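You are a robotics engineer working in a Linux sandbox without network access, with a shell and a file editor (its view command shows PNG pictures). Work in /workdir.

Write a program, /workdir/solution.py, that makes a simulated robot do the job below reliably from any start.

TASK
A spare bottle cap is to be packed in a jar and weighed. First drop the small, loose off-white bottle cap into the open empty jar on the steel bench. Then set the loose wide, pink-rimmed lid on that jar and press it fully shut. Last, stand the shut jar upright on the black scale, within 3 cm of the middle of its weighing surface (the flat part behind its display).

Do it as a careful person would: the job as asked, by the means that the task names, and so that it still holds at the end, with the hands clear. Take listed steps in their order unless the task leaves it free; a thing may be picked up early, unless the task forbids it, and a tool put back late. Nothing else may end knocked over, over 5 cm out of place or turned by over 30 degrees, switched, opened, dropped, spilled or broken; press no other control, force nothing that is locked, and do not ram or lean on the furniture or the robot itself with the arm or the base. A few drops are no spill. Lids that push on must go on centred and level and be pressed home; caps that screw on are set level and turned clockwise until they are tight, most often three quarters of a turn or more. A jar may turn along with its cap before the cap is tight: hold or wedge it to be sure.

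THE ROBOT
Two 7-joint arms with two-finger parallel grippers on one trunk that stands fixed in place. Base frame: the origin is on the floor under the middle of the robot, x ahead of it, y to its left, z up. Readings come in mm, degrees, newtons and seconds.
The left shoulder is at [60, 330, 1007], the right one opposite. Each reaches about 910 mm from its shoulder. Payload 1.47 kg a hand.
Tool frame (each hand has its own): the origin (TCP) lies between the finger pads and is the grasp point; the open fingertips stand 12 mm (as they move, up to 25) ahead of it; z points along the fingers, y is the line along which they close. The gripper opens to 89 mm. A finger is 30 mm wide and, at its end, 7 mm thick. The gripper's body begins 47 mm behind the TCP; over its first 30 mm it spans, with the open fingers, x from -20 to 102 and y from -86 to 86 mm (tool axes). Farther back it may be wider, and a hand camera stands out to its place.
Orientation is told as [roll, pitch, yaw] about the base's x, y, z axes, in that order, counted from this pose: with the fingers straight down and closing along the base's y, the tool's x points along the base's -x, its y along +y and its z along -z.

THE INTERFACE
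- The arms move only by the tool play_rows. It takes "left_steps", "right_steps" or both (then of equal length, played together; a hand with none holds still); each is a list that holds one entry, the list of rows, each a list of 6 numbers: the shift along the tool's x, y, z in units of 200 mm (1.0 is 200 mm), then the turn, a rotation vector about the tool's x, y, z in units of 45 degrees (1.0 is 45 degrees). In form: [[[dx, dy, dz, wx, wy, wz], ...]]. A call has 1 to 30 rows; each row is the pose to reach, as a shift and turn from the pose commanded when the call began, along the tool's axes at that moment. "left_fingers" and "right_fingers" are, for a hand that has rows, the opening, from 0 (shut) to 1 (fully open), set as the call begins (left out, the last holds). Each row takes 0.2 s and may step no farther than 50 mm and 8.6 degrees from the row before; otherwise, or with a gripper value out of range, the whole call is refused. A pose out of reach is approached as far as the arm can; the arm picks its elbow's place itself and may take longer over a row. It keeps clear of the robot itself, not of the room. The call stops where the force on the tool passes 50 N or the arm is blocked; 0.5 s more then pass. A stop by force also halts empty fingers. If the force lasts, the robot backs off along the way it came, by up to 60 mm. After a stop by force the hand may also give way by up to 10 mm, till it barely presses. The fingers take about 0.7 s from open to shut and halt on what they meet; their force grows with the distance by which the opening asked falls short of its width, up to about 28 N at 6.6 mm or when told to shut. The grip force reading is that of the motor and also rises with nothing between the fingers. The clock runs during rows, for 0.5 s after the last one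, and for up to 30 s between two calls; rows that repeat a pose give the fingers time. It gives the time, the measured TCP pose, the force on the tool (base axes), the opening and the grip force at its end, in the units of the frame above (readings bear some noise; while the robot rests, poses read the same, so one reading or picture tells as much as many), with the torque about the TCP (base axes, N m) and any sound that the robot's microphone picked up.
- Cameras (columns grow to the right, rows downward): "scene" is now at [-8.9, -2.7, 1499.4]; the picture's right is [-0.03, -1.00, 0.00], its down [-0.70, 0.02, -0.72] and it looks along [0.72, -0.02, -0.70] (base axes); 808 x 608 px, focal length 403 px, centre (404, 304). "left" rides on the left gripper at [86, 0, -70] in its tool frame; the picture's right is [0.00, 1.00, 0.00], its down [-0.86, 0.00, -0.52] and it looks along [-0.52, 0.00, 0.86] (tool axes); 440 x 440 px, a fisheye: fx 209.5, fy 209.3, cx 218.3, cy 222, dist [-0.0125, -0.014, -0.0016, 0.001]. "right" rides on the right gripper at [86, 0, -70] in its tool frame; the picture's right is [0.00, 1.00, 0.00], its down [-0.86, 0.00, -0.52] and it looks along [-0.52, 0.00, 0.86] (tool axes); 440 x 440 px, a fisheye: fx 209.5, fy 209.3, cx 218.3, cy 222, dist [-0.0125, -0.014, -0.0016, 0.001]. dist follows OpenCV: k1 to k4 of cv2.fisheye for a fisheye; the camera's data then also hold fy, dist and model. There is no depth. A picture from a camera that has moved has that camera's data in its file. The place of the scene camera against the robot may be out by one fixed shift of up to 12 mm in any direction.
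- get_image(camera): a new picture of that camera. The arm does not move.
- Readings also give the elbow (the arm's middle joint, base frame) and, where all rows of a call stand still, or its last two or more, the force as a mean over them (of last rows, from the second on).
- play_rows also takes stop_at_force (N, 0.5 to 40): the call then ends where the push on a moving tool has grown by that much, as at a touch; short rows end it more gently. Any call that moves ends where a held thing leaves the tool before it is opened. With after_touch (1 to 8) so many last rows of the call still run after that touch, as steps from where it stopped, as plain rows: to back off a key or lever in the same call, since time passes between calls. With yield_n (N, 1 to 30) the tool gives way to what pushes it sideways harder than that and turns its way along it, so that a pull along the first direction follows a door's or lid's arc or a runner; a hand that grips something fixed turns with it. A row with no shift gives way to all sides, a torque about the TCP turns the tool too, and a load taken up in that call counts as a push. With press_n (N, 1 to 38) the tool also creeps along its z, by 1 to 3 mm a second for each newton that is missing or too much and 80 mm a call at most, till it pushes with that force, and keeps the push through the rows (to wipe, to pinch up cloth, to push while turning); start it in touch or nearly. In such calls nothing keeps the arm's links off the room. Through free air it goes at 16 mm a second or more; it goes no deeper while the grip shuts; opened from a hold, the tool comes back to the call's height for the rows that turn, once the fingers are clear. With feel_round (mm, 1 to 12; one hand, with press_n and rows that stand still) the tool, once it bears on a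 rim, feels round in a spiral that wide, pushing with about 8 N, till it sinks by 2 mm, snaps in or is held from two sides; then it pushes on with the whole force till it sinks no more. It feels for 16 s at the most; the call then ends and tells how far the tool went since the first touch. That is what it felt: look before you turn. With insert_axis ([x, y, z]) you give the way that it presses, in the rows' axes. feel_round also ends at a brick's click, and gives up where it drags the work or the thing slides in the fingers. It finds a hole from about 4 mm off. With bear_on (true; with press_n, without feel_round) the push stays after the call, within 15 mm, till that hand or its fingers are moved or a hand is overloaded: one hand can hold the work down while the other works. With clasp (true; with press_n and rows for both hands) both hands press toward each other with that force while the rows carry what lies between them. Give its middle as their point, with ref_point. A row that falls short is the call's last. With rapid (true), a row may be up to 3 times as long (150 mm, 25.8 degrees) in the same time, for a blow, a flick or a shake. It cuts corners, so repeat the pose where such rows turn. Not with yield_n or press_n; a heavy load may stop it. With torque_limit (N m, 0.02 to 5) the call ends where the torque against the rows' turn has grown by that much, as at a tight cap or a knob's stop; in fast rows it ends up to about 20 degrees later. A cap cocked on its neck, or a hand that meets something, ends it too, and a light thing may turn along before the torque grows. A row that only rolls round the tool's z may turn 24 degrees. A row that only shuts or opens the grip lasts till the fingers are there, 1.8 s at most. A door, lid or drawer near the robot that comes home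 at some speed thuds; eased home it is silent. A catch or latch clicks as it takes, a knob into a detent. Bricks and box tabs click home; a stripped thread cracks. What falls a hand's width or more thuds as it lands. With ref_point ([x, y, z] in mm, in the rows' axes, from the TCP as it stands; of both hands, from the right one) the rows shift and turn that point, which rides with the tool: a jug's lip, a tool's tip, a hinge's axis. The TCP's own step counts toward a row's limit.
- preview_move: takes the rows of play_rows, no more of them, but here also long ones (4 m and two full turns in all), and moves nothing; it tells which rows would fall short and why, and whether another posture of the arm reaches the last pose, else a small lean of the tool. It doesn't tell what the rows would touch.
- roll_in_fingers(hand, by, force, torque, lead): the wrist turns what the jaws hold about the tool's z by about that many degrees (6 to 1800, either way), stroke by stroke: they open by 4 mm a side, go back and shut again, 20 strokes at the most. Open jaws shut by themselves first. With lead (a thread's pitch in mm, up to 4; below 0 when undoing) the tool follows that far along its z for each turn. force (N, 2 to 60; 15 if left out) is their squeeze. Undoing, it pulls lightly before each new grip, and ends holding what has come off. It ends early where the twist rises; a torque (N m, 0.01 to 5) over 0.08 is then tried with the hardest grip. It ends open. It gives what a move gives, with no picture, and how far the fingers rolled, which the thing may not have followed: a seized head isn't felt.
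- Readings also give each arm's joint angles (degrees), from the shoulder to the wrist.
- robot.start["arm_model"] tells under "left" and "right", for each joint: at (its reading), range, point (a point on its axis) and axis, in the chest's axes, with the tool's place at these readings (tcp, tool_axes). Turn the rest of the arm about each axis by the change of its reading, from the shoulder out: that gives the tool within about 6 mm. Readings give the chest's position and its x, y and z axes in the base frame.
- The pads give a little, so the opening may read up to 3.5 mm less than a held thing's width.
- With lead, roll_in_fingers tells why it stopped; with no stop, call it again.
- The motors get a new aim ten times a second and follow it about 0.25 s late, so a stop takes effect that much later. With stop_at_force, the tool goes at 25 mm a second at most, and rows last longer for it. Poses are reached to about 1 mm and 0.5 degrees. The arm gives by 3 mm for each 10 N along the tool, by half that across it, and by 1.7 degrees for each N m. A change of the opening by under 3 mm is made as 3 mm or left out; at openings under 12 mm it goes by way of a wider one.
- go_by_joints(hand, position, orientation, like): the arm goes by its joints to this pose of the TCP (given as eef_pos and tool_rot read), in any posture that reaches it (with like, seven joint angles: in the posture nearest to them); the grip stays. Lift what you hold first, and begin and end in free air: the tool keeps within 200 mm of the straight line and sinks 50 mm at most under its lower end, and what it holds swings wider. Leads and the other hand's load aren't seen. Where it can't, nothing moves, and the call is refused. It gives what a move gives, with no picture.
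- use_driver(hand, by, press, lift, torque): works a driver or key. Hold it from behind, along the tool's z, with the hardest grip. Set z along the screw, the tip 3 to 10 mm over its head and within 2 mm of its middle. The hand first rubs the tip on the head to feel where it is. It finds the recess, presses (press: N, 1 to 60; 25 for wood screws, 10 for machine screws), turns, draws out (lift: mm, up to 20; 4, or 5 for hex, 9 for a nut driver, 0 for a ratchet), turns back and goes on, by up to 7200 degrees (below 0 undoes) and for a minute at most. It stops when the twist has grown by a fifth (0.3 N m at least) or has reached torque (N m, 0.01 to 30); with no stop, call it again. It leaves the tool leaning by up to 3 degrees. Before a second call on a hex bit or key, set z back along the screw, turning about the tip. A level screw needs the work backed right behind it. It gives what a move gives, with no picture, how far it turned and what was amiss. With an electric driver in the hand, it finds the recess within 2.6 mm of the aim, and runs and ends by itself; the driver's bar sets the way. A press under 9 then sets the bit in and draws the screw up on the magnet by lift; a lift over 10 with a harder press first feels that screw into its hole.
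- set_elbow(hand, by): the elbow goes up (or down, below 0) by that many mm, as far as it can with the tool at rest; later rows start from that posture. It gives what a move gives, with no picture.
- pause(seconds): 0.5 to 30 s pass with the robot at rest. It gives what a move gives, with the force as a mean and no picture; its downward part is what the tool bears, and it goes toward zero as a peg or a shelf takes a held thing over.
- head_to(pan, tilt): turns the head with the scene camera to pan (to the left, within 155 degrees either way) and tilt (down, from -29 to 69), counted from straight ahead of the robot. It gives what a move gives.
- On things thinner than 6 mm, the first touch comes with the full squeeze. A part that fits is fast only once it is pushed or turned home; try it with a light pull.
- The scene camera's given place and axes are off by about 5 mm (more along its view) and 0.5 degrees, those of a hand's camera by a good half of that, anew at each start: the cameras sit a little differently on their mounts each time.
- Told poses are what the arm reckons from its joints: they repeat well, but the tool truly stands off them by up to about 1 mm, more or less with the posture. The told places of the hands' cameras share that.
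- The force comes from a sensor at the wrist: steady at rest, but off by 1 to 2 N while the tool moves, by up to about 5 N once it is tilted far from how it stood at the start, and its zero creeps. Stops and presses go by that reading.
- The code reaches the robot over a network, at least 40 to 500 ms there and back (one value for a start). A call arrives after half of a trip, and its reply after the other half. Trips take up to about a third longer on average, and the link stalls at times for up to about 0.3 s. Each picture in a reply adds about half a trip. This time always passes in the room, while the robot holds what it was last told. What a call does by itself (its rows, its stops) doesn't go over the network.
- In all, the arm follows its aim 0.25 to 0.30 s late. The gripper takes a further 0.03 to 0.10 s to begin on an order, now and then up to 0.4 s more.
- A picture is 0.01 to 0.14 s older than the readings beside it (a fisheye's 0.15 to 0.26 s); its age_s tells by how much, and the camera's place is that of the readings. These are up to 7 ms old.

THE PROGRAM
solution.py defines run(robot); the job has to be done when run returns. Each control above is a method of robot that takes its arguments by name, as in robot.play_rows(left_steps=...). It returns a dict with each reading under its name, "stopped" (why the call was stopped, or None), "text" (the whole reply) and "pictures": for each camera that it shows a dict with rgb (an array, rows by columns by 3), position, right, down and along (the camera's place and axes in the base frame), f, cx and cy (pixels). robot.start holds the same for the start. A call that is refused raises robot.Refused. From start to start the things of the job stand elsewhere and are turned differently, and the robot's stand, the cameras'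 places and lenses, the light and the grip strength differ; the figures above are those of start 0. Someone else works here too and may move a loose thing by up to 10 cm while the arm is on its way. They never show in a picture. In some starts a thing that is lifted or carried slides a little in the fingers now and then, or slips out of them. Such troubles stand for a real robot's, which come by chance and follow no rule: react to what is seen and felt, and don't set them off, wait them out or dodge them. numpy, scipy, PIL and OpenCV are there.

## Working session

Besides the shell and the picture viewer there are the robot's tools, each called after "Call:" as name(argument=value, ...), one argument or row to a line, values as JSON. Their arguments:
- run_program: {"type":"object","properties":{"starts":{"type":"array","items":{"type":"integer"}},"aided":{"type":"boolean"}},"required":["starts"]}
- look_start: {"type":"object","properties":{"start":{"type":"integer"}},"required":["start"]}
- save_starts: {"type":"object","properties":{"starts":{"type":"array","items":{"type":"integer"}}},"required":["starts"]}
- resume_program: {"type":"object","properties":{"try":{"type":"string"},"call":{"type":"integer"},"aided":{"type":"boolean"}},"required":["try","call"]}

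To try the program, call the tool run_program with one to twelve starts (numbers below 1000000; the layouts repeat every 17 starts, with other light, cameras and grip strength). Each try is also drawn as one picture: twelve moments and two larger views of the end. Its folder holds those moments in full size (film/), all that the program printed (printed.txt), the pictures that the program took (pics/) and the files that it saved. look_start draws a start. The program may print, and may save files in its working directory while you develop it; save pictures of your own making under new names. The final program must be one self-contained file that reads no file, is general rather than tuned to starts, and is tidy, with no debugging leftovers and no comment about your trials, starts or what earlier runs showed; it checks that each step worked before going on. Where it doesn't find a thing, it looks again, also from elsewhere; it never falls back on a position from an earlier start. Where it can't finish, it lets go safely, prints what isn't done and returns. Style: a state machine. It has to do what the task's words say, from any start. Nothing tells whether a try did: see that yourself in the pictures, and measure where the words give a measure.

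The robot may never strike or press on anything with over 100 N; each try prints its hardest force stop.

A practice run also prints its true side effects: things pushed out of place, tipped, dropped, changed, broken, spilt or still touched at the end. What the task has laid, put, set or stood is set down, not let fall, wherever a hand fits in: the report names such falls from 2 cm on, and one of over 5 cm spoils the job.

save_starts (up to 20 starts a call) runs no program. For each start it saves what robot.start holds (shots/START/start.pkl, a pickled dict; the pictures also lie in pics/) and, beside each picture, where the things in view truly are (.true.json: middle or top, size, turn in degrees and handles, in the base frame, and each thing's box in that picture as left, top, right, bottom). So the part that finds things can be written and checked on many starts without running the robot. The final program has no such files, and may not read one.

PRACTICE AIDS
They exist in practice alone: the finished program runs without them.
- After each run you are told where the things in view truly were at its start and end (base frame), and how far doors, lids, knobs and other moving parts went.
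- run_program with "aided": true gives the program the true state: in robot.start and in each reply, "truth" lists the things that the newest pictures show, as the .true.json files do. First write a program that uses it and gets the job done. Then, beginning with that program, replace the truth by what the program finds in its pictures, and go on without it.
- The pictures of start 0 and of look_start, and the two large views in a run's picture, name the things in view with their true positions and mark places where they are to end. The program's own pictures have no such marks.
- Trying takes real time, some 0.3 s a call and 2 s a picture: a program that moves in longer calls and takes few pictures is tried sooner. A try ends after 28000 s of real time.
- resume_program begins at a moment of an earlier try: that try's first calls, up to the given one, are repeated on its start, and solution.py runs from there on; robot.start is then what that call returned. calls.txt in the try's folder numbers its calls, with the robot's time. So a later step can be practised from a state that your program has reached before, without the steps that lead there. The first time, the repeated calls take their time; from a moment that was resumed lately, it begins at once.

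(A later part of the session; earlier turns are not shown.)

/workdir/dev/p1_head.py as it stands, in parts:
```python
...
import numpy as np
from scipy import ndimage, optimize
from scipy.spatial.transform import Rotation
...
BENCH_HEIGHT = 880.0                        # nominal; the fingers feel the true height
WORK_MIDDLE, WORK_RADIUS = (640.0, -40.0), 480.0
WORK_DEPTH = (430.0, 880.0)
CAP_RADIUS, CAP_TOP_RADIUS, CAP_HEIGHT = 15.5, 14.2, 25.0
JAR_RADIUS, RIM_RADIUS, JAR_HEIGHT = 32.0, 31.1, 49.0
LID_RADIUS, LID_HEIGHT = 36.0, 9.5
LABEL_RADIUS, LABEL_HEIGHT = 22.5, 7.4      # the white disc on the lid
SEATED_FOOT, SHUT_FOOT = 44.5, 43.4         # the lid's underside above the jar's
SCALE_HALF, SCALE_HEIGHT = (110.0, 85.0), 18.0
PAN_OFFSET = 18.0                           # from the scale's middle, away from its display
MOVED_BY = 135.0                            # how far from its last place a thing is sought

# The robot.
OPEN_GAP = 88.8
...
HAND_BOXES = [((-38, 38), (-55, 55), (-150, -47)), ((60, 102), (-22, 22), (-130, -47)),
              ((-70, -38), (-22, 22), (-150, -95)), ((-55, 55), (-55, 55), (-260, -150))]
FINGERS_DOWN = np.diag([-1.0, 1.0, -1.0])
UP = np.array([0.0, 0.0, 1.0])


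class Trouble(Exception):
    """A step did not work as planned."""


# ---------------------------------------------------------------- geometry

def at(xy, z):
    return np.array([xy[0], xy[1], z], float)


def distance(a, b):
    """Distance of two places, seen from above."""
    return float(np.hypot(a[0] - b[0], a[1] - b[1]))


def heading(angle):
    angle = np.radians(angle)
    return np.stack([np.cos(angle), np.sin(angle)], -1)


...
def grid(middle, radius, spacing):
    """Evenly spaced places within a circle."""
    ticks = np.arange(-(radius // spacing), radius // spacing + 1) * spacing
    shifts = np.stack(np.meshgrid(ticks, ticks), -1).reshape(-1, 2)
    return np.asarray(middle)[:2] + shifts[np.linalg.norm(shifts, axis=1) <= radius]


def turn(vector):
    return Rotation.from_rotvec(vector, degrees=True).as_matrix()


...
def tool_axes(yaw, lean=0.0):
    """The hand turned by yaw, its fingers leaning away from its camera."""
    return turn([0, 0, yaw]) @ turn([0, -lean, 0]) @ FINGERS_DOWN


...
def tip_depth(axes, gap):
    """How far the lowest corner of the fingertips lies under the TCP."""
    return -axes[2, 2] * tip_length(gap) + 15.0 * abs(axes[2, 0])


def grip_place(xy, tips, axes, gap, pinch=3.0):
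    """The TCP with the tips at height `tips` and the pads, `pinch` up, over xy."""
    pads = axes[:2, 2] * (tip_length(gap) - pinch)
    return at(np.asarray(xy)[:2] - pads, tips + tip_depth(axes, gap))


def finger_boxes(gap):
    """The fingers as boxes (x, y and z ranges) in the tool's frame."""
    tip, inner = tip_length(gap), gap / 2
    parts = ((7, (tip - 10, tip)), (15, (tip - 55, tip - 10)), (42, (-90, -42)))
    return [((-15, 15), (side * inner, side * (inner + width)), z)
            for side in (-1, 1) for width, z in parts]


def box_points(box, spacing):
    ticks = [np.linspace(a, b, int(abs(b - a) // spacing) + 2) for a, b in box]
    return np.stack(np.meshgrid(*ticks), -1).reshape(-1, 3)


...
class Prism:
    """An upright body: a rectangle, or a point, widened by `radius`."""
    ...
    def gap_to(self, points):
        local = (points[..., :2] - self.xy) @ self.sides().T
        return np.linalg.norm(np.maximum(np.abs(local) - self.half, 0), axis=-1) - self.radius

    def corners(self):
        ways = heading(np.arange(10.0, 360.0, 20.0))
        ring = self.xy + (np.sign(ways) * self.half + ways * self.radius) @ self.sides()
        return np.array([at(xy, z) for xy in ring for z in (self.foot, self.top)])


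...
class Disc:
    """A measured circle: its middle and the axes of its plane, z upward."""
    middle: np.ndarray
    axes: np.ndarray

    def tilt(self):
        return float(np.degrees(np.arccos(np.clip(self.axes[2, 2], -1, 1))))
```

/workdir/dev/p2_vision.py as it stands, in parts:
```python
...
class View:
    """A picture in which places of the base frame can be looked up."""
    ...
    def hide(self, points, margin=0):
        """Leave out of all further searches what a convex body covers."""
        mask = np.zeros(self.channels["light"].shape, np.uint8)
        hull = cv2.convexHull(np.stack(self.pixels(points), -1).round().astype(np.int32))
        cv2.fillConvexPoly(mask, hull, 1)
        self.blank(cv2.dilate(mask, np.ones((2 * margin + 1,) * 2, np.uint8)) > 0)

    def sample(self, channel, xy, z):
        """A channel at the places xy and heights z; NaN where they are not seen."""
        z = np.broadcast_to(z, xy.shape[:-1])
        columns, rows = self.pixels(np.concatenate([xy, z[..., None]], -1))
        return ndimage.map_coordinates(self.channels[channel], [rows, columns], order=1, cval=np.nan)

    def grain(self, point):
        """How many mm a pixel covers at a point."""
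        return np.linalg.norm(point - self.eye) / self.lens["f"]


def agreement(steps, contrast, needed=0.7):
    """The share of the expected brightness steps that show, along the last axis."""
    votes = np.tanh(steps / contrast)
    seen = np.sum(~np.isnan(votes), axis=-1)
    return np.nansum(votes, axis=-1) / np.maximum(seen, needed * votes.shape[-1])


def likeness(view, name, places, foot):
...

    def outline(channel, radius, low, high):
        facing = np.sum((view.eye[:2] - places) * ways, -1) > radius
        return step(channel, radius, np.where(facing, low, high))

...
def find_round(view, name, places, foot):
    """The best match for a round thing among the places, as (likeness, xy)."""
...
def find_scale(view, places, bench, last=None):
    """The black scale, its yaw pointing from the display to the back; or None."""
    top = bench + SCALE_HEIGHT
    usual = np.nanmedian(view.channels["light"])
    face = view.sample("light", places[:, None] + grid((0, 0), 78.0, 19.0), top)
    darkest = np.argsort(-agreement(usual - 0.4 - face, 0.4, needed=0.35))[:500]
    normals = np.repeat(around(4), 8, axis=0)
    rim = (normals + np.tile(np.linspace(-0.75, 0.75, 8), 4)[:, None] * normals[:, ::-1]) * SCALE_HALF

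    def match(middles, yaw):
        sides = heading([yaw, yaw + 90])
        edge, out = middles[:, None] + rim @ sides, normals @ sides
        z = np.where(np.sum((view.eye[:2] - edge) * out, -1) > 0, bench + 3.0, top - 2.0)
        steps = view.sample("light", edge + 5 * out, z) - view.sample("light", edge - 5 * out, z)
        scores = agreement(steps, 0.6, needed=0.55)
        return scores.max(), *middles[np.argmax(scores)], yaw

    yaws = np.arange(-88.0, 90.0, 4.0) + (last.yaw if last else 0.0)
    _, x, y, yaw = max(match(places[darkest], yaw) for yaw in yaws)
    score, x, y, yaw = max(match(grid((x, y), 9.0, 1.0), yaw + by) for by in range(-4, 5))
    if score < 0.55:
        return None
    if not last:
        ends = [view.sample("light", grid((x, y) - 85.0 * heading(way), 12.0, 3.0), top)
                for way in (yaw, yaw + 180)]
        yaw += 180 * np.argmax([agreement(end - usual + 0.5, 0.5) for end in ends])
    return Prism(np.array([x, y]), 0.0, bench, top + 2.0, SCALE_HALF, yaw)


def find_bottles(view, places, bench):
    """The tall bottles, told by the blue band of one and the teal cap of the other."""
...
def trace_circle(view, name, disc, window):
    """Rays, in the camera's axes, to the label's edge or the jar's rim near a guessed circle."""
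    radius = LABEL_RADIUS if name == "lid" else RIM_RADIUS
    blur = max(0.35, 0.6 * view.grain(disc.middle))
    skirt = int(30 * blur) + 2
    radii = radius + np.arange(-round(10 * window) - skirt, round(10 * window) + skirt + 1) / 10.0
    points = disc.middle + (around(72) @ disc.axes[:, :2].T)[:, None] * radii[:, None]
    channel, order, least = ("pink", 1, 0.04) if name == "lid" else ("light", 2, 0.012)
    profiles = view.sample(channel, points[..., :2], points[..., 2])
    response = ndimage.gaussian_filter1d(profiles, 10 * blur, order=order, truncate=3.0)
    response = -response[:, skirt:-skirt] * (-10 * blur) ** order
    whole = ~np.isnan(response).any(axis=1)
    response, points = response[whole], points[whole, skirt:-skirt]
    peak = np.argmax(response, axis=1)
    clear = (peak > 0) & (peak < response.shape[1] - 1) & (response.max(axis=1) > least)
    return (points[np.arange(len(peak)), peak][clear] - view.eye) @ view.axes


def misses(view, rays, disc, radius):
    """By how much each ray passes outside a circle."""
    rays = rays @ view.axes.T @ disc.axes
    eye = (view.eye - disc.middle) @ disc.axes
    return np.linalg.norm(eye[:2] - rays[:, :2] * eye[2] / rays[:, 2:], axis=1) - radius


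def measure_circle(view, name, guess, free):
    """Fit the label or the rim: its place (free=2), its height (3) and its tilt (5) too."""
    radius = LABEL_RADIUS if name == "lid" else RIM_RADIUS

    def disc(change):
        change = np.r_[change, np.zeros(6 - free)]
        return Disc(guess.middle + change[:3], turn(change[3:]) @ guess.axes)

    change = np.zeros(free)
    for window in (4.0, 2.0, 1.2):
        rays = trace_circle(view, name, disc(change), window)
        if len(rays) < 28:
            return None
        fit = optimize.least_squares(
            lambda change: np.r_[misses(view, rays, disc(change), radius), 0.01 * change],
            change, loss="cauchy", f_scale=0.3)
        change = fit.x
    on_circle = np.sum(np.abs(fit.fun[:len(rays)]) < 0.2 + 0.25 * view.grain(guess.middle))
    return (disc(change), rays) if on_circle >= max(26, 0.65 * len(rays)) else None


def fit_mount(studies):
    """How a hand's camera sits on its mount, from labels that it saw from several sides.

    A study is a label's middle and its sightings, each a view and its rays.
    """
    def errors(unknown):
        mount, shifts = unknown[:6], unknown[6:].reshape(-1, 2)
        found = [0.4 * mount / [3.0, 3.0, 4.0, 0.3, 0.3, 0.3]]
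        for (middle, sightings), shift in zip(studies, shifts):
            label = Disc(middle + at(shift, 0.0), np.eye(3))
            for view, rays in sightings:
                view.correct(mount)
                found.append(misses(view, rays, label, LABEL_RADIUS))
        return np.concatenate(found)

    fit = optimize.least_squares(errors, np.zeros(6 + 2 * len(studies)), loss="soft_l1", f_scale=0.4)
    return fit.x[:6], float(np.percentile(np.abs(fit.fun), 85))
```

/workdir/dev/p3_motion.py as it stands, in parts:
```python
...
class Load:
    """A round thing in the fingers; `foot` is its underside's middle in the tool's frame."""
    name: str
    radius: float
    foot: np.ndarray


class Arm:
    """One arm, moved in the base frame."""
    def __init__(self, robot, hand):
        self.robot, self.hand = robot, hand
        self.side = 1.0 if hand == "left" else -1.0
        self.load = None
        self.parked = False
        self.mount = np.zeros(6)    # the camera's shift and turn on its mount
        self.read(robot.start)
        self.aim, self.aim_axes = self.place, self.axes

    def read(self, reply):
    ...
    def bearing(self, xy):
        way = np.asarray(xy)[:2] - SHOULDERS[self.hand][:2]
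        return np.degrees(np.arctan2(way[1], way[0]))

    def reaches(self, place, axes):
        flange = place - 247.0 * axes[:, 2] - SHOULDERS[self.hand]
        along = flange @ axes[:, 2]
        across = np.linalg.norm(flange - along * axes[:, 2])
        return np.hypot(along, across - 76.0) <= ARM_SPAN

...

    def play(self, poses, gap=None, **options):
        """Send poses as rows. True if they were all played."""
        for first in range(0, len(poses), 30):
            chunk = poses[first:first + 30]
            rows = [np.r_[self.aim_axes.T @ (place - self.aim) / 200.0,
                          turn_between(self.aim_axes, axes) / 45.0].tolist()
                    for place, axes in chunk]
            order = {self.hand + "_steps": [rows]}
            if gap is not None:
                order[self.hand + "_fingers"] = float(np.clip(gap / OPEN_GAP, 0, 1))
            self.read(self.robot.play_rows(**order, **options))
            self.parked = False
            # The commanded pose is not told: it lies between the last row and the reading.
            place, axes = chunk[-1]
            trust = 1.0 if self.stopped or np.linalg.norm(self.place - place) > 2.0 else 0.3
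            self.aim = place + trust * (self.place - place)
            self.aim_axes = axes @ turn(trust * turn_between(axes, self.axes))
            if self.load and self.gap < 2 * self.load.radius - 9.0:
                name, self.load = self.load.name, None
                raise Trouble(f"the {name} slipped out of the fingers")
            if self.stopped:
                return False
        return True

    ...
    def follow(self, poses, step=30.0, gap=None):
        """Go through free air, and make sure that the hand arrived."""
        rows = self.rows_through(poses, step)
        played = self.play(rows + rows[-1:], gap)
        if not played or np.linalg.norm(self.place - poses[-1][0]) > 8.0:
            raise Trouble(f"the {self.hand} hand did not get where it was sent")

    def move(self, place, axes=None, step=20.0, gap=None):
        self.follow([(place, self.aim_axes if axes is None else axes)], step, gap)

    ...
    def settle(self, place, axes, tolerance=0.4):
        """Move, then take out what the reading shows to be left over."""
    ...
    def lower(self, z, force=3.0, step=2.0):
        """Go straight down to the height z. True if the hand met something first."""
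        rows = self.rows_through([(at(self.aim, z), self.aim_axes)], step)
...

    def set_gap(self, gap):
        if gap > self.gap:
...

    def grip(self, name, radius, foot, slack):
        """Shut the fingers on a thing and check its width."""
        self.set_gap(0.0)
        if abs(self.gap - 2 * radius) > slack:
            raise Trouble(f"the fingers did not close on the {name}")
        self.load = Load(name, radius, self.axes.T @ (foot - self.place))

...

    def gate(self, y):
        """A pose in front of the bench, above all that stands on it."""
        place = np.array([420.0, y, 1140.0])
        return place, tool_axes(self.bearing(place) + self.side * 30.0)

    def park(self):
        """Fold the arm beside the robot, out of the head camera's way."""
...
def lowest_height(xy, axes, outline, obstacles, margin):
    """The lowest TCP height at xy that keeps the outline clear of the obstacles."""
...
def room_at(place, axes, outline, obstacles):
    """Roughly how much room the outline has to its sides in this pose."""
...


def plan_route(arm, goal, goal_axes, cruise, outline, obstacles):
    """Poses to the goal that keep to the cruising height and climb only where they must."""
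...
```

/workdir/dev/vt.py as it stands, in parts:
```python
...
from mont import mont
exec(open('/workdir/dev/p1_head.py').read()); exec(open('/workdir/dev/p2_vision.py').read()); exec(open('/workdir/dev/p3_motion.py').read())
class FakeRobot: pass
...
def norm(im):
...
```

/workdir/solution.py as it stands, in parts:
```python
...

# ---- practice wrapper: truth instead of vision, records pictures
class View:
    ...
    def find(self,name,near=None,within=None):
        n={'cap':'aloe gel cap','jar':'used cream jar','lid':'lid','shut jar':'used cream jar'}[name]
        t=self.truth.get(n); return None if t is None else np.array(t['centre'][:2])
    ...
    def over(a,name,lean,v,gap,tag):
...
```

```bash
cd /workdir && python3 - <<'E'
s=open('dev/p2_vision.py').read()
a=s.index('def measure_circle'); b=s.index('def fit_mount')
s=s[:a]+'''def measure_circle(view, name, guess):
    """Fit the lid's label, in any pose, or the jar's level rim. Gives (disc, rays) or None."""
    def circle(change):
        if name == "lid":
            axes = turn([*change[3:], 0.0]) @ guess.axes
            return Disc(guess.middle + change[:3], LABEL_RADIUS, axes)
        return Disc(guess.middle + at(change, 0.0), RIM_RADIUS + change[2], guess.axes)

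    def errors(change, rays):
        return np.r_[misses(view, rays, circle(change)), 0.01 * change]

    change = np.zeros(5 if name == "lid" else 3)
    for window in (4.0, 3.0, 2.0, 1.2):
        rays = trace_circle(view, name, circle(change), window)
        if len(rays) < 28:
            return None
        change = optimize.least_squares(errors, change, args=(rays,), loss="cauchy", f_scale=0.3).x
    disc = circle(change)
    on_circle = np.sum(np.abs(misses(view, rays, disc)) < 0.2 + 0.25 * view.grain(disc.middle))
    if on_circle < max(26, 0.65 * len(rays)) or abs(disc.radius - guess.radius) > 3.5:
        return None
    return disc, rays


'''+s[b:]
s=s.replace('''    radius = LABEL_RADIUS if name == "lid" else RIM_RADIUS
    blur =''','''    blur =''').replace("radii = radius + np.arange(-round(10 * window) - skirt, round(10 * window) + skirt + 1) / 10.0",
 "steps = round(10 * window) + skirt\n    radii = disc.radius + np.arange(-steps, steps + 1) / 10.0")
s=s.replace("def misses(view, rays, disc, radius):","def misses(view, rays, disc):").replace("axis=1) - radius\n","axis=1) - disc.radius\n")
s=s.replace("label = Disc(middle + at(shift, 0.0), np.eye(3))","label = level_disc(middle + at(shift, 0.0), LABEL_RADIUS)").replace("misses(view, rays, label, LABEL_RADIUS)","misses(view, rays, label)")
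s=s.replace('''        scores = agreement(steps, 0.6, needed=0.55)
''','''        # Both pairs of opposite edges must show, or the place is free to slide.
        pairs = steps.reshape(-1, 2, 2, 8).swapaxes(1, 2).reshape(-1, 2, 16)
        scores = agreement(pairs, 0.6, needed=0.45)
        scores = 0.75 * scores.min(axis=1) + 0.25 * agreement(steps, 0.6, needed=1.0)
''').replace("yaws = np.arange(-88.0, 90.0, 4.0) + (last.yaw if last else 0.0)","yaws = last.yaw + np.arange(-40.0, 41.0, 4.0) if last else np.arange(0.0, 180.0, 4.0)")
s+='''class Bench:
    """What is known of the bench and of the things on it."""

    def __init__(self):
        self.height = BENCH_HEIGHT
        self.things = {}
        self.bottles = []
        self.label = None       # the lid's label and the rays to it, if the last picture had it close

    def support(self, xy):
        """The height of the surface at a place."""
        on_scale = "scale" in self.things and self.things["scale"].gap_to(xy) <= 0
        return self.height + SCALE_HEIGHT * on_scale

    def note(self, name, xy, foot=None):
        radius, height = SIZES[name]
        foot = self.support(xy) if foot is None else foot
        self.things[name] = Prism(np.array(xy[:2]), radius, foot, foot + height)

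    def covered(self):
        """Whether the lid lies on the jar."""
        lid = self.things.get("lid")
        return lid is not None and lid.foot - self.support(lid.xy) > 0.7 * SHUT_FOOT

    def pan(self):
        scale = self.things["scale"]
        return scale.xy + PAN_OFFSET * heading(scale.yaw)

    def obstacles(self, skip=()):
        return self.bottles + [thing for name, thing in self.things.items() if name not in skip]

    def area(self, name, span, spacing):
        """The places to search: round a thing's last one, or all that the arms can work on."""
        last = self.things.get(name)
        places = grid(last.xy, span, spacing) if last else grid(WORK_MIDDLE, WORK_RADIUS, spacing)
        return places[(places[:, 0] > WORK_DEPTH[0]) & (places[:, 0] < WORK_DEPTH[1])]

    def search(self, view, name, span, feet):
        """A thing's place and the height that it stands at, or None."""
        places, found = self.area(name, span, 3.0 if name == "lid" else 2.0), []
        for foot in feet:
            in_view = places[~np.isnan(view.sample("light", places, foot + SIZES[name][1]))]
            if len(in_view):
                found.append((*find_round(view, name, in_view, foot), foot))
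        best = max(found, key=lambda entry: entry[0], default=(0.0,))
        return best[1:] if best[0] > LEAST_LIKENESS[name] else None

    def observe_lid(self, view, span):
        last = self.things.get("lid")
        feet = [last.foot if last else self.height]
        if last and view.grain(at(last.xy, last.top)) < FINE_GRAIN:
            feet += [foot for foot in (self.height, self.height + SEATED_FOOT)
                     if abs(foot - last.foot) > 10.0]
        found = self.search(view, "lid", span, feet)
        if not found:
            return False
        xy, foot = found
        guess = level_disc(at(xy, foot + LABEL_HEIGHT), LABEL_RADIUS)
        if view.grain(guess.middle) < FINE_GRAIN:
            self.label = measure_circle(view, "lid", guess)
        if self.label:
            xy, foot = self.label[0].middle[:2], self.label[0].middle[2] - LABEL_HEIGHT
        self.note("lid", xy, foot)
        view.hide(Prism(xy, LABEL_RADIUS, foot + LABEL_HEIGHT, foot + LID_HEIGHT).corners())
        return True

    def observe_jar(self, view, span):
        found = self.search(view, "jar", span, [self.height])
        if not found:
            return False
        rim = level_disc(at(found[0], self.height + JAR_HEIGHT), RIM_RADIUS)
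        if view.grain(rim.middle) < FINE_GRAIN:
            measured = measure_circle(view, "jar", rim)
            if not measured:
                return False
            rim = measured[0]
        # The far wall's lit inside draws the bright line a little toward the camera.
        away = rim.middle[:2] - view.eye[:2]
        self.note("jar", rim.middle[:2] + 0.5 * away / max(np.linalg.norm(away), 1.0), self.height)
        return True

    def observe(self, view, names, span=MOVED_BY):
        """Note where the named things are in a picture. Gives the names of those seen."""
        seen, self.label = set(), None
        if "lid" in names and self.observe_lid(view, span):
            seen.add("lid")
        if "jar" in names and not self.covered() and self.observe_jar(view, span):
            seen.add("jar")
        for name in seen:
            view.hide(self.things[name].corners(), 1)
        if "scale" in names:
            last = self.things.get("scale")
            scale = find_scale(view, self.area("scale", span, 5.0), self.height, last)
            if scale:
                self.things["scale"] = scale
                seen.add("scale")
        if "cap" in names:
            for other in self.obstacles(skip=("cap",)):
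                view.hide(other.corners())
            found = self.search(view, "cap", span, [self.height])
            if found:
                self.note("cap", *found)
                seen.add("cap")
        return seen


'''
open('dev/p2_vision.py','w').write(s)

s=open('dev/p1_head.py').read()
s=s.replace('''    """A measured circle: its middle and the axes of its plane, z upward."""
    middle: np.ndarray
    axes: np.ndarray
''','''    """A circle in space; the z of its axes stands on its plane."""
    middle: np.ndarray
    radius: float
    axes: np.ndarray
''')
s+='''def level_disc(middle, radius):
    return Disc(middle, radius, np.eye(3))


'''
s=s.replace('''MOVED_BY = 135.0                            # how far from its last place a thing is sought
''','''SIZES = {"cap": (CAP_RADIUS, CAP_HEIGHT), "jar": (JAR_RADIUS, JAR_HEIGHT),
         "lid": (LID_RADIUS, LID_HEIGHT), "shut jar": (LID_RADIUS, SHUT_FOOT + LID_HEIGHT)}

# Finding things.
MOVED_BY = 135.0                            # how far from its last place a thing is sought
LEAST_LIKENESS = {"cap": 0.68, "jar": 0.3, "lid": 0.45}
FINE_GRAIN = 1.3                            # mm a pixel, up to which circles are measured
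''')
open('dev/p1_head.py','w').write(s)

s=open('dev/p3_motion.py').read()
s=s.replace('''    """A round thing in the fingers; `foot` is its underside's middle in the tool's frame."""
    name: str
    radius: float
    foot: np.ndarray
''','''    """A round thing in the fingers."""
    name: str
    foot: np.ndarray        # the middle of its underside, in the tool's frame
    lean: float             # the hand's lean at which it is level
    origin: np.ndarray      # where its underside was when it was taken

    def axes(self):
        """Its own axes, z upward, in the tool's frame."""
        return tool_axes(0.0, self.lean).T

    def points(self):
        radius, height = SIZES[self.name]
        return self.foot + Prism(np.zeros(2), radius, 0.0, height).corners() @ self.axes().T
''')
s=s.replace('''        self.mount = np.zeros(6)    # the camera's shift and turn on its mount
''','''        self.mount = np.zeros(6)    # the camera's shift and turn on its mount
        self.studies = []           # the sightings that the mount was worked out from
''')
a=s.index('    def outline('); b=s.index('    def play(')
s=s[:a]+'''    def outline(self, gap):
        """Points on the hand and on its load, in the tool's frame."""
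        points = [box_points(box, 25.0) for box in HAND_BOXES + finger_boxes(gap)]
        return np.vstack(points + ([self.load.points()] if self.load else []))

    def view(self):
        return View(self.robot.get_image(camera=self.hand)["pictures"][self.hand], self)

'''+s[b:]
s=s.replace('''            if self.load and self.gap < 2 * self.load.radius - 9.0:
                name, self.load = self.load.name, None
                raise Trouble(f"the {name} slipped out of the fingers")
''','''            if self.load and self.gap < 2 * SIZES[self.load.name][0] - 12.0:
                raise Trouble(f"the {self.load.name} slipped out of the fingers")
''')
a=s.index('    def grip('); b=s.index('    def gate(')
s=s[:a]+'''    def grip(self, name, foot, lean):
        """Shut the fingers on a thing and check its width."""
        self.set_gap(0.0)
        if abs(self.gap - 2 * SIZES[name][0]) > (8.0 if name == "cap" else 4.0):
            raise Trouble(f"the fingers did not close on the {name}")
        self.load = Load(name, self.axes.T @ (foot - self.place), lean, foot)

    def foot(self):
        return self.place + self.axes @ self.load.foot

    def tips(self):
        return self.place[2] - tip_depth(self.axes, self.gap)

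    def watch_load(self, view):
        """Measure, by the lid's label, how the load sits in the fingers. Gives the label or None."""
        load = self.load
        rise = LABEL_HEIGHT + (SHUT_FOOT if load.name == "shut jar" else 0.0)
        axes = self.axes @ load.axes()
        middle = self.foot() + rise * axes[:, 2]
        for _ in range(2):
            measured = measure_circle(view, "lid", Disc(middle, LABEL_RADIUS, axes))
            if measured:
                label = measured[0]
                up = self.axes.T @ label.axes[:, 2]
                lean = np.degrees(np.arctan2(-up[0], -up[2]))
                load.lean = lean if abs(lean - load.lean) > 1.2 else load.lean
                load.foot = self.axes.T @ (label.middle - self.place) - rise * load.axes()[:, 2]
                return label
            _, xy = find_round(view, "lid", grid(middle, 25.0, 2.0), middle[2] - LABEL_HEIGHT)
            middle = at(xy, middle[2])
        return None

'''+s[b:]
s=s.replace('''    def gate(self, y):
        """A pose in front of the bench, above all that stands on it."""
        place = np.array([420.0, y, 1140.0])
        return place, tool_axes(self.bearing(place) + self.side * 30.0)
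''','''    def facing(self, xy, swing, lean):
        """The hand's axes at a place, swung outward from the line to the shoulder."""
        return tool_axes(self.bearing(xy) + self.side * swing, lean)

    def gate(self, y):
        """A pose in front of the bench, above all that stands on it."""
        place = np.array([420.0, y, 1140.0])
        return place, self.facing(place, 30.0, 0.0)
''')
open('dev/p3_motion.py','w').write(s)
E
cat > dev/p4_job.py <<'E'


# ---------------------------------------------------------------- handling things

class Worker:
    """Looks for things, takes them and sets them down, with one arm at a time."""

    def __init__(self, robot):
        self.robot = robot
        self.arms = [Arm(robot, "right"), Arm(robot, "left")]
        self.arm = None
        self.bench = Bench()
        self.head_error = None      # the head camera's offset, found with a hand's camera

    # Getting about.

    def lean_needed(self, arm, stops):
        """The least lean at which an arm reaches all stops, each (xy, height over the bench)."""
        for lean in LEANS:
            if all(arm.reaches(at(xy, self.bench.height + height), arm.facing(xy, SWINGS[0], lean))
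                   for xy, height in stops):
                return lean
        return np.inf

    def best_arm(self, stops):
        """The arm that reaches the stops most easily, and the lean that it needs."""
        return min(((arm, self.lean_needed(arm, stops)) for arm in self.arms),
                   key=lambda pair: pair[1] - 4.0 * (pair[0] is self.arm))

    def enter(self, arm, y):
        """Bring an arm to the bench, and the other one out of its way."""
        if arm is not self.arm:
            self.leave()
            self.arm = arm
            arm.move(*arm.gate(y), step=40.0, gap=OPEN_GAP)

    def leave(self):
        if self.arm:
            self.go(*self.arm.gate(self.arm.place[1]))
            self.arm = None
        for arm in self.arms:
            arm.park()

    def go(self, goal, axes, gap=None):
        """Move round or over all that stands in the way, with a load as low as may be."""
        arm = self.arm
        cruise = min(arm.aim[2], goal[2])
        if not arm.load and distance(arm.aim, goal) > 30.0:
            cruise = max(cruise, self.bench.height + 90.0)
        outline = arm.outline(max(arm.gap, gap or 0.0))
        route = plan_route(arm, goal, axes, cruise, outline, self.bench.obstacles())
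        arm.follow(route, 20.0 if arm.load else 30.0, gap)

    def roomiest(self, xy, place_for, gap, leans, skip):
        """The hand's axes and lean that leave it most room at the place that `place_for` gives."""
        arm, options = self.arm, []
        outline, obstacles = arm.outline(gap), self.bench.obstacles(skip)
        for lean in leans:
            for swing in SWINGS:
                axes = arm.facing(xy, swing, lean)
                place = place_for(axes)
                if arm.reaches(place, axes) and arm.reaches(place + 25.0 * UP, axes):
                    room = room_at(place, axes, outline, obstacles)
                    options.append((room - 0.3 * lean - 0.01 * swing, room, axes, lean))
        _, room, axes, lean = max(options, key=lambda option: option[0], default=(0, 0, 0, 0))
        if not room:
            raise Trouble(f"the {arm.hand} hand has no room to work there")
        return axes, lean

    # Looking.

    def look(self):
        """Take a picture with the working hand. Gives the view and the names of the things seen."""
        arm = self.arm
        view = arm.view()
        if arm.load:
            if arm.load.name in ("lid", "shut jar"):
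                arm.watch_load(view)
            view.hide(arm.load.points() @ arm.axes.T + arm.place, 3)
        names = set(self.bench.things)
        if not (self.bench.covered() or arm.load and arm.load.name == "shut jar"):
            names.discard("scale")
        return view, self.bench.observe(view, names)

    def look_from(self, xy, shift, height, swing):
        """Look with the empty hand from above xy, shifted ahead and outward. As `look` gives."""
        arm = self.arm
        outline, obstacles = arm.outline(OPEN_GAP), self.bench.obstacles()
        for lean in LEANS:
            axes = arm.facing(xy, swing, lean)
            yaw = arm.bearing(xy) + arm.side * swing
            spot = xy + np.array(shift) @ heading([yaw, yaw + arm.side * 90.0])
            place = at(spot, max(height, lowest_height(spot, axes, outline, obstacles, 20.0)))
            if arm.reaches(place, axes):
                self.go(place, axes, OPEN_GAP)
                return self.look()
        return None, set()

    def find(self, name):
        """Look at a thing; where it is not seen, look from other sides."""
        view, seen = self.look()
        for shift, swing in (((-60.0, 0.0), 20.0), ((-20.0, -70.0), 50.0), ((-20.0, 70.0), 20.0)):
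            if name not in seen:
                xy = self.bench.things[name].xy
                view, seen = self.look_from(xy, shift, self.bench.height + 150.0, swing)
        if name not in seen:
            raise Trouble(f"the {name} was not found near its last place")
        return view

    def overviews(self):
        """Pictures of the whole bench: from the head, then from the hands."""
        for pan, tilt in ((-3.0, 45.0), (-12.0, 50.0)):
            self.leave()
            self.robot.head_to(pan=pan, tilt=tilt)
            view = View(self.robot.get_image(camera="scene")["pictures"]["scene"])
            if self.head_error is not None:
                view.eye -= at(self.head_error, 0.0)
            yield view
        for arm, y in ((self.arms[0], -230.0), (self.arms[0], -60.0), (self.arms[1], 110.0)):
            self.enter(arm, y)
            place, _ = arm.gate(y)
            arm.move(place, arm.facing(place, 20.0, 15.0), step=40.0)
            yield arm.view()

    def study(self, view, sightings):
        """Keep the label, if the last picture had it level, for working out the camera's mount."""
        if self.bench.label and self.bench.label[0].tilt() < 3.0:
            sightings.append((view, self.bench.label[1]))

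    def refit(self, sightings):
        """Work out the camera's mount anew. False if the new sightings do not agree."""
        arm, lid = self.arm, self.bench.things["lid"]
        rise = self.bench.support(lid.xy) - self.bench.height + LABEL_HEIGHT
        studies = arm.studies + [(at(lid.xy, rise + SHUT_FOOT * self.bench.covered()), sightings)]
        mount, error = fit_mount([(middle + self.bench.height * UP, seen) for middle, seen in studies])
        if error > 0.8:
            return False
        arm.mount, arm.studies = mount, studies
        return True

    def calibrate(self):
        """Find how the hand's camera truly sits, by looking at the lid from several sides."""
        things = self.bench.things
        before = {name: thing.xy for name, thing in things.items()}
        for _ in range(3):
            self.look_from(things["lid"].xy, (-25.0, 0.0), things["lid"].foot + 115.0, 20.0)
            sightings = []
            self.study(self.find("lid"), sightings)
            for shift, height, swing in (((0.0, 70.0), 75.0, 20.0), ((0.0, 0.0), 45.0, 20.0),
                                         ((0.0, 0.0), 55.0, 85.0), ((-25.0, -60.0), 85.0, 60.0)):
                view, seen = self.look_from(things["lid"].xy, shift, things["lid"].foot + height, swing)
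                if "lid" in seen:
                    self.study(view, sightings)
            if len(sightings) >= 3 and self.refit(sightings):
                break
        else:
            raise Trouble(f"the {self.arm.hand} camera's pictures of the lid do not agree")
        self.look_from(things["lid"].xy, (-25.0, 0.0), things["lid"].foot + 115.0, 20.0)
        if self.head_error is None:
            shifts = [before[name] - things[name].xy for name in before if name != "scale"]
            self.head_error = np.clip(np.median(shifts, axis=0), -25.0, 25.0)
            for prism in self.bench.bottles + [things["scale"]]:
                prism.xy = prism.xy - self.head_error

    def take_arm(self, stops):
        """Bring in the arm that suits the stops. Gives the lean that it needs."""
        arm, lean = self.best_arm(stops)
        if lean > LEANS[-1]:
            raise Trouble("the things are out of reach")
        self.enter(arm, stops[0][0][1])
        if not arm.studies:
            self.calibrate()
        return lean

    # Taking and setting down.

    def hover_over(self, name, tips, gap, lean, skip, sightings=None):
        """Hold the open hand just over a thing, following it where it has been moved.

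        Gives the axes and the lean for a grip with the tips that far above the thing's foot.
        """
        clearance, width = 65.0, 2 * SIZES[name][0]
        leans = [more for more in LEANS if lean <= more <= max(lean, MOST_LEAN[name])]
        for _ in range(7):
            thing = self.bench.things[name]

            def grip(axes):
                return grip_place(thing.xy, thing.foot + tips, axes, width, max(3.0, -tips + 4.0))

            axes, lean = self.roomiest(thing.xy, grip, gap, leans, skip)
            goal = at(grip(axes), thing.top + clearance + tip_depth(axes, gap))
            while not self.arm.reaches(goal, axes) and goal[2] > thing.top + 45.0:
                goal[2] -= 5.0
            self.go(goal, axes, gap)
            view = self.find(name)
            off = distance(thing.xy, self.bench.things[name].xy)
            stayed = distance(self.arm.place, goal) < 5.0
            if sightings is not None:
                if off > 2.0:
                    sightings.clear()
                self.study(view, sightings)
            if clearance < 20.0 and off < 3.0 and stayed:
                return axes, lean
            clearance = 14.0 if off < 25.0 and stayed else 65.0
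        raise Trouble(f"the {name} does not stay in one place")

    def descend(self, place):
        """Lower the open fingers round a thing."""
        self.arm.move(at(place, self.arm.aim[2]))
        for _ in range(2):
            if not self.arm.lower(place[2], step=4.0):
                return
        raise Trouble("the fingers met something on their way down")

    def lift(self, name, foot, lean, parts):
        """Grip a thing, lift it just clear and check that it came along."""
        self.arm.grip(name, foot, lean)
        for part in parts:
            self.bench.things.pop(part, None)
        self.arm.rise(10.0)
        self.look()

    def carry(self, foot, axes):
        """Bring the load's underside to a place."""
        self.go(foot - axes @ self.arm.load.foot, axes)

    def placing_axes(self, foot, skip):
        """The hand's axes for holding the load level at a place, with room to let go."""
        arm = self.arm
        opening = min(arm.gap + 16.0, OPEN_GAP)
        return self.roomiest(foot, lambda axes: foot - axes @ arm.load.foot, opening,
                             [arm.load.lean], skip)[0]

    def note_load(self):
        """Enter the load among the things on the bench, under the hand."""
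        name, foot = self.arm.load.name, self.arm.foot()
        self.bench.note("jar" if name == "shut jar" else name, foot)
        if name == "shut jar":
            self.bench.note("lid", foot, self.bench.support(foot) + SHUT_FOOT)

    def set_down(self, surface):
        """Lower the load till it stands, let go and lift the hand clear."""
        arm = self.arm
        for force in (2.0, 4.0):
            lowest = min(arm.foot()[2] + 6.0, arm.tips()) - surface
            touched = arm.lower(arm.place[2] - lowest, force, step=1.0)
            if arm.load.name in ("lid", "shut jar"):
                arm.watch_load(arm.view())
            if touched and arm.foot()[2] < surface + 3.0:
                break
        stands = touched and abs(arm.foot()[2] - surface) < 6.0
        name, top = arm.load.name, surface + SIZES[arm.load.name][1]
        self.note_load()
        if name == "lid":
            self.bench.note(name, arm.foot(), surface)
        arm.set_gap(min(arm.gap + 18.0, OPEN_GAP))
        arm.rise(max(top + 20.0 - arm.tips(), 20.0))
        return stands


# ---------------------------------------------------------------- the job

class State(Enum):
    SURVEY = auto()
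    MOVE_JAR = auto()
    FETCH_CAP = auto()
    DROP_CAP = auto()
    CHECK_CAP = auto()
    FETCH_LID = auto()
    SEAT_LID = auto()
    PRESS_LID = auto()
    FETCH_JAR = auto()
    SET_JAR = auto()
    CHECK_JAR = auto()
    RECOVER = auto()
    DONE = auto()


class Job(Worker):
    """The state machine: each state is a method that gives the next state."""

    def __init__(self, robot):
        super().__init__(robot)
        self.cap_lifted = self.packed = self.shut = False

    def run(self):
        state, visits = State.SURVEY, Counter()
        while state is not State.DONE:
            visits[state] += 1
            if visits[state] > (20 if state in (State.SURVEY, State.RECOVER) else 7):
                break
            try:
                state = getattr(self, state.name.lower())()
            except (Trouble, self.robot.Refused) as trouble:
                print(f"{state.name}: {trouble}")
                state = State.RECOVER
        self.finish(state is State.DONE)

    def finish(self, done):
        for step in (self.let_go, self.leave):
            try:
                step()
            except (Trouble, self.robot.Refused) as trouble:
                print(f"While clearing the hands: {trouble}")
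        steps = (("dropping the cap into the jar", self.packed), ("pressing the lid shut", self.shut),
                 ("standing the jar on the scale", done))
        left = [step for step, finished in steps if not finished]
        print("Not done: " + "; ".join(left) if left else "The shut jar stands on the scale.")

    def off_pan(self):
        return distance(self.bench.things["lid"].xy, self.bench.pan())

    def survey(self):
        """Find everything from afar and choose the next step."""
        bench = self.bench
        wanted = {"lid", "scale"} | (set() if bench.covered() else {"jar"})
        wanted |= set() if self.packed else {"cap"}
        missing = set(wanted)
        for view in self.overviews():
            if not bench.bottles:
                bench.bottles = find_bottles(view, bench.area("bottles", 0.0, 4.0), bench.height)
            missing -= bench.observe(view, wanted if self.arm is None else missing, 2 * MOVED_BY)
            if not missing - ({"cap"} if self.cap_lifted else set()):
                break
        if not wanted - {"cap"} <= set(bench.things) or "cap" in missing and not self.cap_lifted:
            raise Trouble("not found: " + ", ".join(sorted(missing)))
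        if not self.packed:
            return State.CHECK_CAP if "cap" in missing else State.FETCH_CAP
        if not self.shut:
            return State.PRESS_LID if bench.covered() else State.FETCH_LID
        return State.DONE if not missing and self.off_pan() < 20.0 else State.FETCH_JAR

    def move_jar(self):
        """Set the jar where both arms reach it well."""
        bench, covered = self.bench, self.bench.covered()
        name, seen = ("shut jar", "lid") if covered else ("jar", "jar")
        xy = bench.things[seen].xy
        spots = grid(EASY_PLACE, 120.0, 10.0)
        spots = spots[spots[:, 0] >= min(thing.xy[0] for thing in bench.things.values())]
        room = np.min([other.gap_to(spots) for other in bench.obstacles(("jar", seen))], axis=0)
        spot = spots[np.argmax(np.minimum(room, 75.0) - 0.2 * np.linalg.norm(spots - EASY_PLACE, axis=1))]
        lean = self.take_arm([(xy, 95.0), (spot, 95.0)])
        self.take_jar(name, seen, lean)
        foot = at(spot, bench.height + 8.0)
        self.carry(foot, self.placing_axes(foot, ()))
        self.set_down(bench.height)
        return State.SURVEY

    def take_jar(self, name, seen, lean):
        bench = self.bench
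        tips = JAR_GRIP - (SHUT_FOOT if seen == "lid" else 0.0)
        axes, lean = self.hover_over(seen, tips, OPEN_GAP, lean, ("jar", seen))
        xy, foot = bench.things[seen].xy, bench.things[seen].foot + tips - JAR_GRIP
        self.descend(grip_place(xy, foot + JAR_GRIP, axes, 2 * SIZES[name][0], 20.0))
        self.lift(name, at(xy, foot), lean, ("jar", seen))

    def sight_jar(self, foot, aside):
        """With a load in the hand, measure the jar's rim from beside it. Gives the hand's axes."""
        arm, bench, sides = self.arm, self.bench, None
        for _ in range(6):
            jar = bench.things["jar"].xy
            axes = self.placing_axes(at(jar, bench.height + foot - 12.0), ("jar",))
            spots = [at(jar + side * aside * axes[:2, 1], bench.height + foot) for side in (-1, 1)]
            spots.sort(key=lambda spot: distance(spot, arm.foot()), reverse=sides == "other")
            outline, obstacles = arm.outline(arm.gap), bench.obstacles()
            for spot in spots:
                place = spot - axes @ arm.load.foot
                if arm.reaches(place, axes) and room_at(place, axes, outline, obstacles) > 5.0:
                    break
            else:
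                raise Trouble("there is no room to look at the jar")
            self.carry(spot, axes)
            sides = "same" if "jar" in self.look()[1] else "other"
            if sides == "same" and distance(jar, bench.things["jar"].xy) < 6.0:
                return axes
        raise Trouble("the jar was not found near its last place")

    def fetch_cap(self):
        bench = self.bench
        stops = [(bench.things["cap"].xy, 65.0), (bench.things["jar"].xy, 105.0)]
        if self.best_arm(stops)[1] > MOST_LEAN["lid"] >= self.best_arm(stops[:1])[1]:
            return State.MOVE_JAR
        axes, lean = self.hover_over("cap", CAP_GRIP, 58.0, self.take_arm(stops), ("cap",))
        cap = bench.things["cap"]
        self.descend(grip_place(cap.xy, cap.foot + CAP_GRIP, axes, 2 * CAP_RADIUS, 6.0))
        self.lift("cap", at(cap.xy, cap.foot), lean, ("cap",))
        self.cap_lifted = True
        return State.DROP_CAP

    def drop_cap(self):
        """Let the cap go in the jar's mouth; the fingers have no room to open inside."""
        arm, bench = self.arm, self.bench
        axes = self.sight_jar(JAR_HEIGHT + 12.0, 75.0)
        jar = bench.things["jar"].xy
        self.carry(at(jar, bench.height + JAR_HEIGHT + 12.0), axes)
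        if "jar" in self.look()[1] and distance(jar, bench.things["jar"].xy) > 5.0:
            return State.DROP_CAP
        if arm.lower(bench.height + JAR_HEIGHT + 3.0 + tip_depth(axes, arm.gap)):
            arm.rise(20.0)
            raise Trouble("the cap met the jar's rim")
        self.bench.note("cap", jar)
        arm.set_gap(44.0)
        arm.rise(25.0)
        return State.CHECK_CAP

    def check_cap(self):
        """The cap cannot be told from the jar's white inside, so feel for it."""
        bench = self.bench
        lean = self.take_arm([(bench.things["jar"].xy, 100.0)])
        axes, _ = self.hover_over("jar", JAR_HEIGHT, 44.0, lean, ("jar", "cap"))
        arm = self.arm
        probe = grip_place(bench.things["jar"].xy, bench.height + 16.0, axes, 0.0, 14.0)
        arm.move(at(probe, bench.height + JAR_HEIGHT + 12.0 + tip_depth(axes, 0.0)), gap=0.0)
        arm.set_gap(0.0)
        for force in (2.0, 4.0):
            touched = arm.lower(probe[2], force, step=2.0)
            depth = bench.height + JAR_HEIGHT - arm.tips()
            if not touched or depth > 8.0:
                break
        arm.rise(depth + 20.0)
        if not touched or depth < 8.0:
            raise Trouble("the cap was not felt in the jar")
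        self.packed = True
        del bench.things["cap"]
        return State.FETCH_LID

    def fetch_lid(self):
        bench = self.bench
        stops = [(bench.things["lid"].xy, 45.0), (bench.things["jar"].xy, 95.0)]
        if self.best_arm(stops)[1] > MOST_LEAN["lid"] >= self.best_arm(stops[:1])[1]:
            if not bench.covered():
                return State.MOVE_JAR
        sightings = []
        skip = ("lid", "jar") if bench.covered() else ("lid",)
        axes, lean = self.hover_over("lid", 1.0, OPEN_GAP, self.take_arm(stops), skip, sightings)
        arm, lid = self.arm, bench.things["lid"]
        foot = lid.foot
        if abs(foot - bench.height) < 4.0:
            # The lid is so flat that the bench's height is first felt beside it.
            arm.move(at(grip_place(lid.xy, foot, axes, 2 * LID_RADIUS), arm.aim[2]))
            for _ in range(3):
                touched = arm.lower(foot - 8.0 + tip_depth(axes, OPEN_GAP))
                if arm.tips() < foot + 4.0:
                    break
            if not touched or arm.tips() > foot + 4.0:
                raise Trouble("the fingers did not come down beside the lid")
            foot = bench.height = arm.tips()
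            arm.move(grip_place(lid.xy, foot + 1.0, axes, 2 * LID_RADIUS))
            self.study(self.look()[0], sightings)
            if distance(lid.xy, bench.things["lid"].xy) > 4.0:
                raise Trouble("the lid has been moved")
            self.refit(sightings)
        else:
            self.descend(grip_place(lid.xy, foot + 1.0, axes, 2 * LID_RADIUS))
        self.lift("lid", at(lid.xy, foot), lean, ("lid",))
        return State.SEAT_LID

    def tap(self, xy, yaw):
        """Set the held lid lightly on the rim, level and centred on xy. Gives its foot or None."""
        arm, bench = self.arm, self.bench
        axes = tool_axes(yaw, arm.load.lean)
        arm.settle(at(xy, bench.height + JAR_HEIGHT + 3.0) - axes @ arm.load.foot, axes)
        touched = arm.lower(arm.place[2] - 12.0, force=1.5, step=1.0)
        arm.watch_load(arm.view())
        return arm.foot() if touched else None

    def seat_lid(self):
        """Tap the lid on the rim, each time at the likeliest middle left, till it slides over."""
        arm, bench = self.arm, self.bench
        shifts = grid((0.0, 0.0), 3.5, 0.25)

        def fits(shift):
            return special.expit((0.75 - np.linalg.norm(shifts - shift, axis=-1)) / 0.2)

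        axes = self.sight_jar(JAR_HEIGHT + 10.0, 88.0)
        yaw = np.degrees(np.arctan2(-axes[0, 1], axes[1, 1]))
        jar = bench.things["jar"].xy
        self.carry(at(jar, bench.height + JAR_HEIGHT + 10.0), axes)
        arm.watch_load(arm.view())
        belief = 1.0 / (1.0 + np.sum(shifts ** 2, axis=1) / 0.9 ** 2) ** 2
        for _ in range(12):
            foot = self.tap(jar + shifts[np.argmax(fits(shifts[:, None]) @ belief)], yaw)
            if foot is not None and abs(foot[2] - bench.height - SEATED_FOOT) < 1.8:
                bench.note("lid", foot, foot[2])
                arm.set_gap(OPEN_GAP)
                arm.rise(25.0)
                return State.PRESS_LID
            if foot is None:
                break
            belief *= 1.0 - 0.9 * fits(foot[:2] - jar)
            arm.rise(3.0)
        arm.rise(bench.height + JAR_HEIGHT + 10.0 - arm.foot()[2])
        return State.SEAT_LID

    def press_lid(self):
        """Press the seated lid home with the shut fingertips."""
        bench = self.bench
        lean = self.take_arm([(bench.things["lid"].xy, 100.0)])
        axes, lean = self.hover_over("lid", LID_HEIGHT, OPEN_GAP, lean, ("lid", "jar"))
        arm, lid = self.arm, bench.things["lid"]
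        if not (bench.label and bench.label[0].tilt() < 2.5
                and abs(lid.foot - bench.height - SEATED_FOOT) < 2.2):
            return State.FETCH_LID
        # With a lean, the fingertips' lower corner does the pressing.
        spot = lid.xy + np.sign(axes[2, 0]) * min(lean * 5.0, 14.0) * axes[:2, 0]
        above = grip_place(spot, lid.top + 6.0, axes, 0.0, 0.0)
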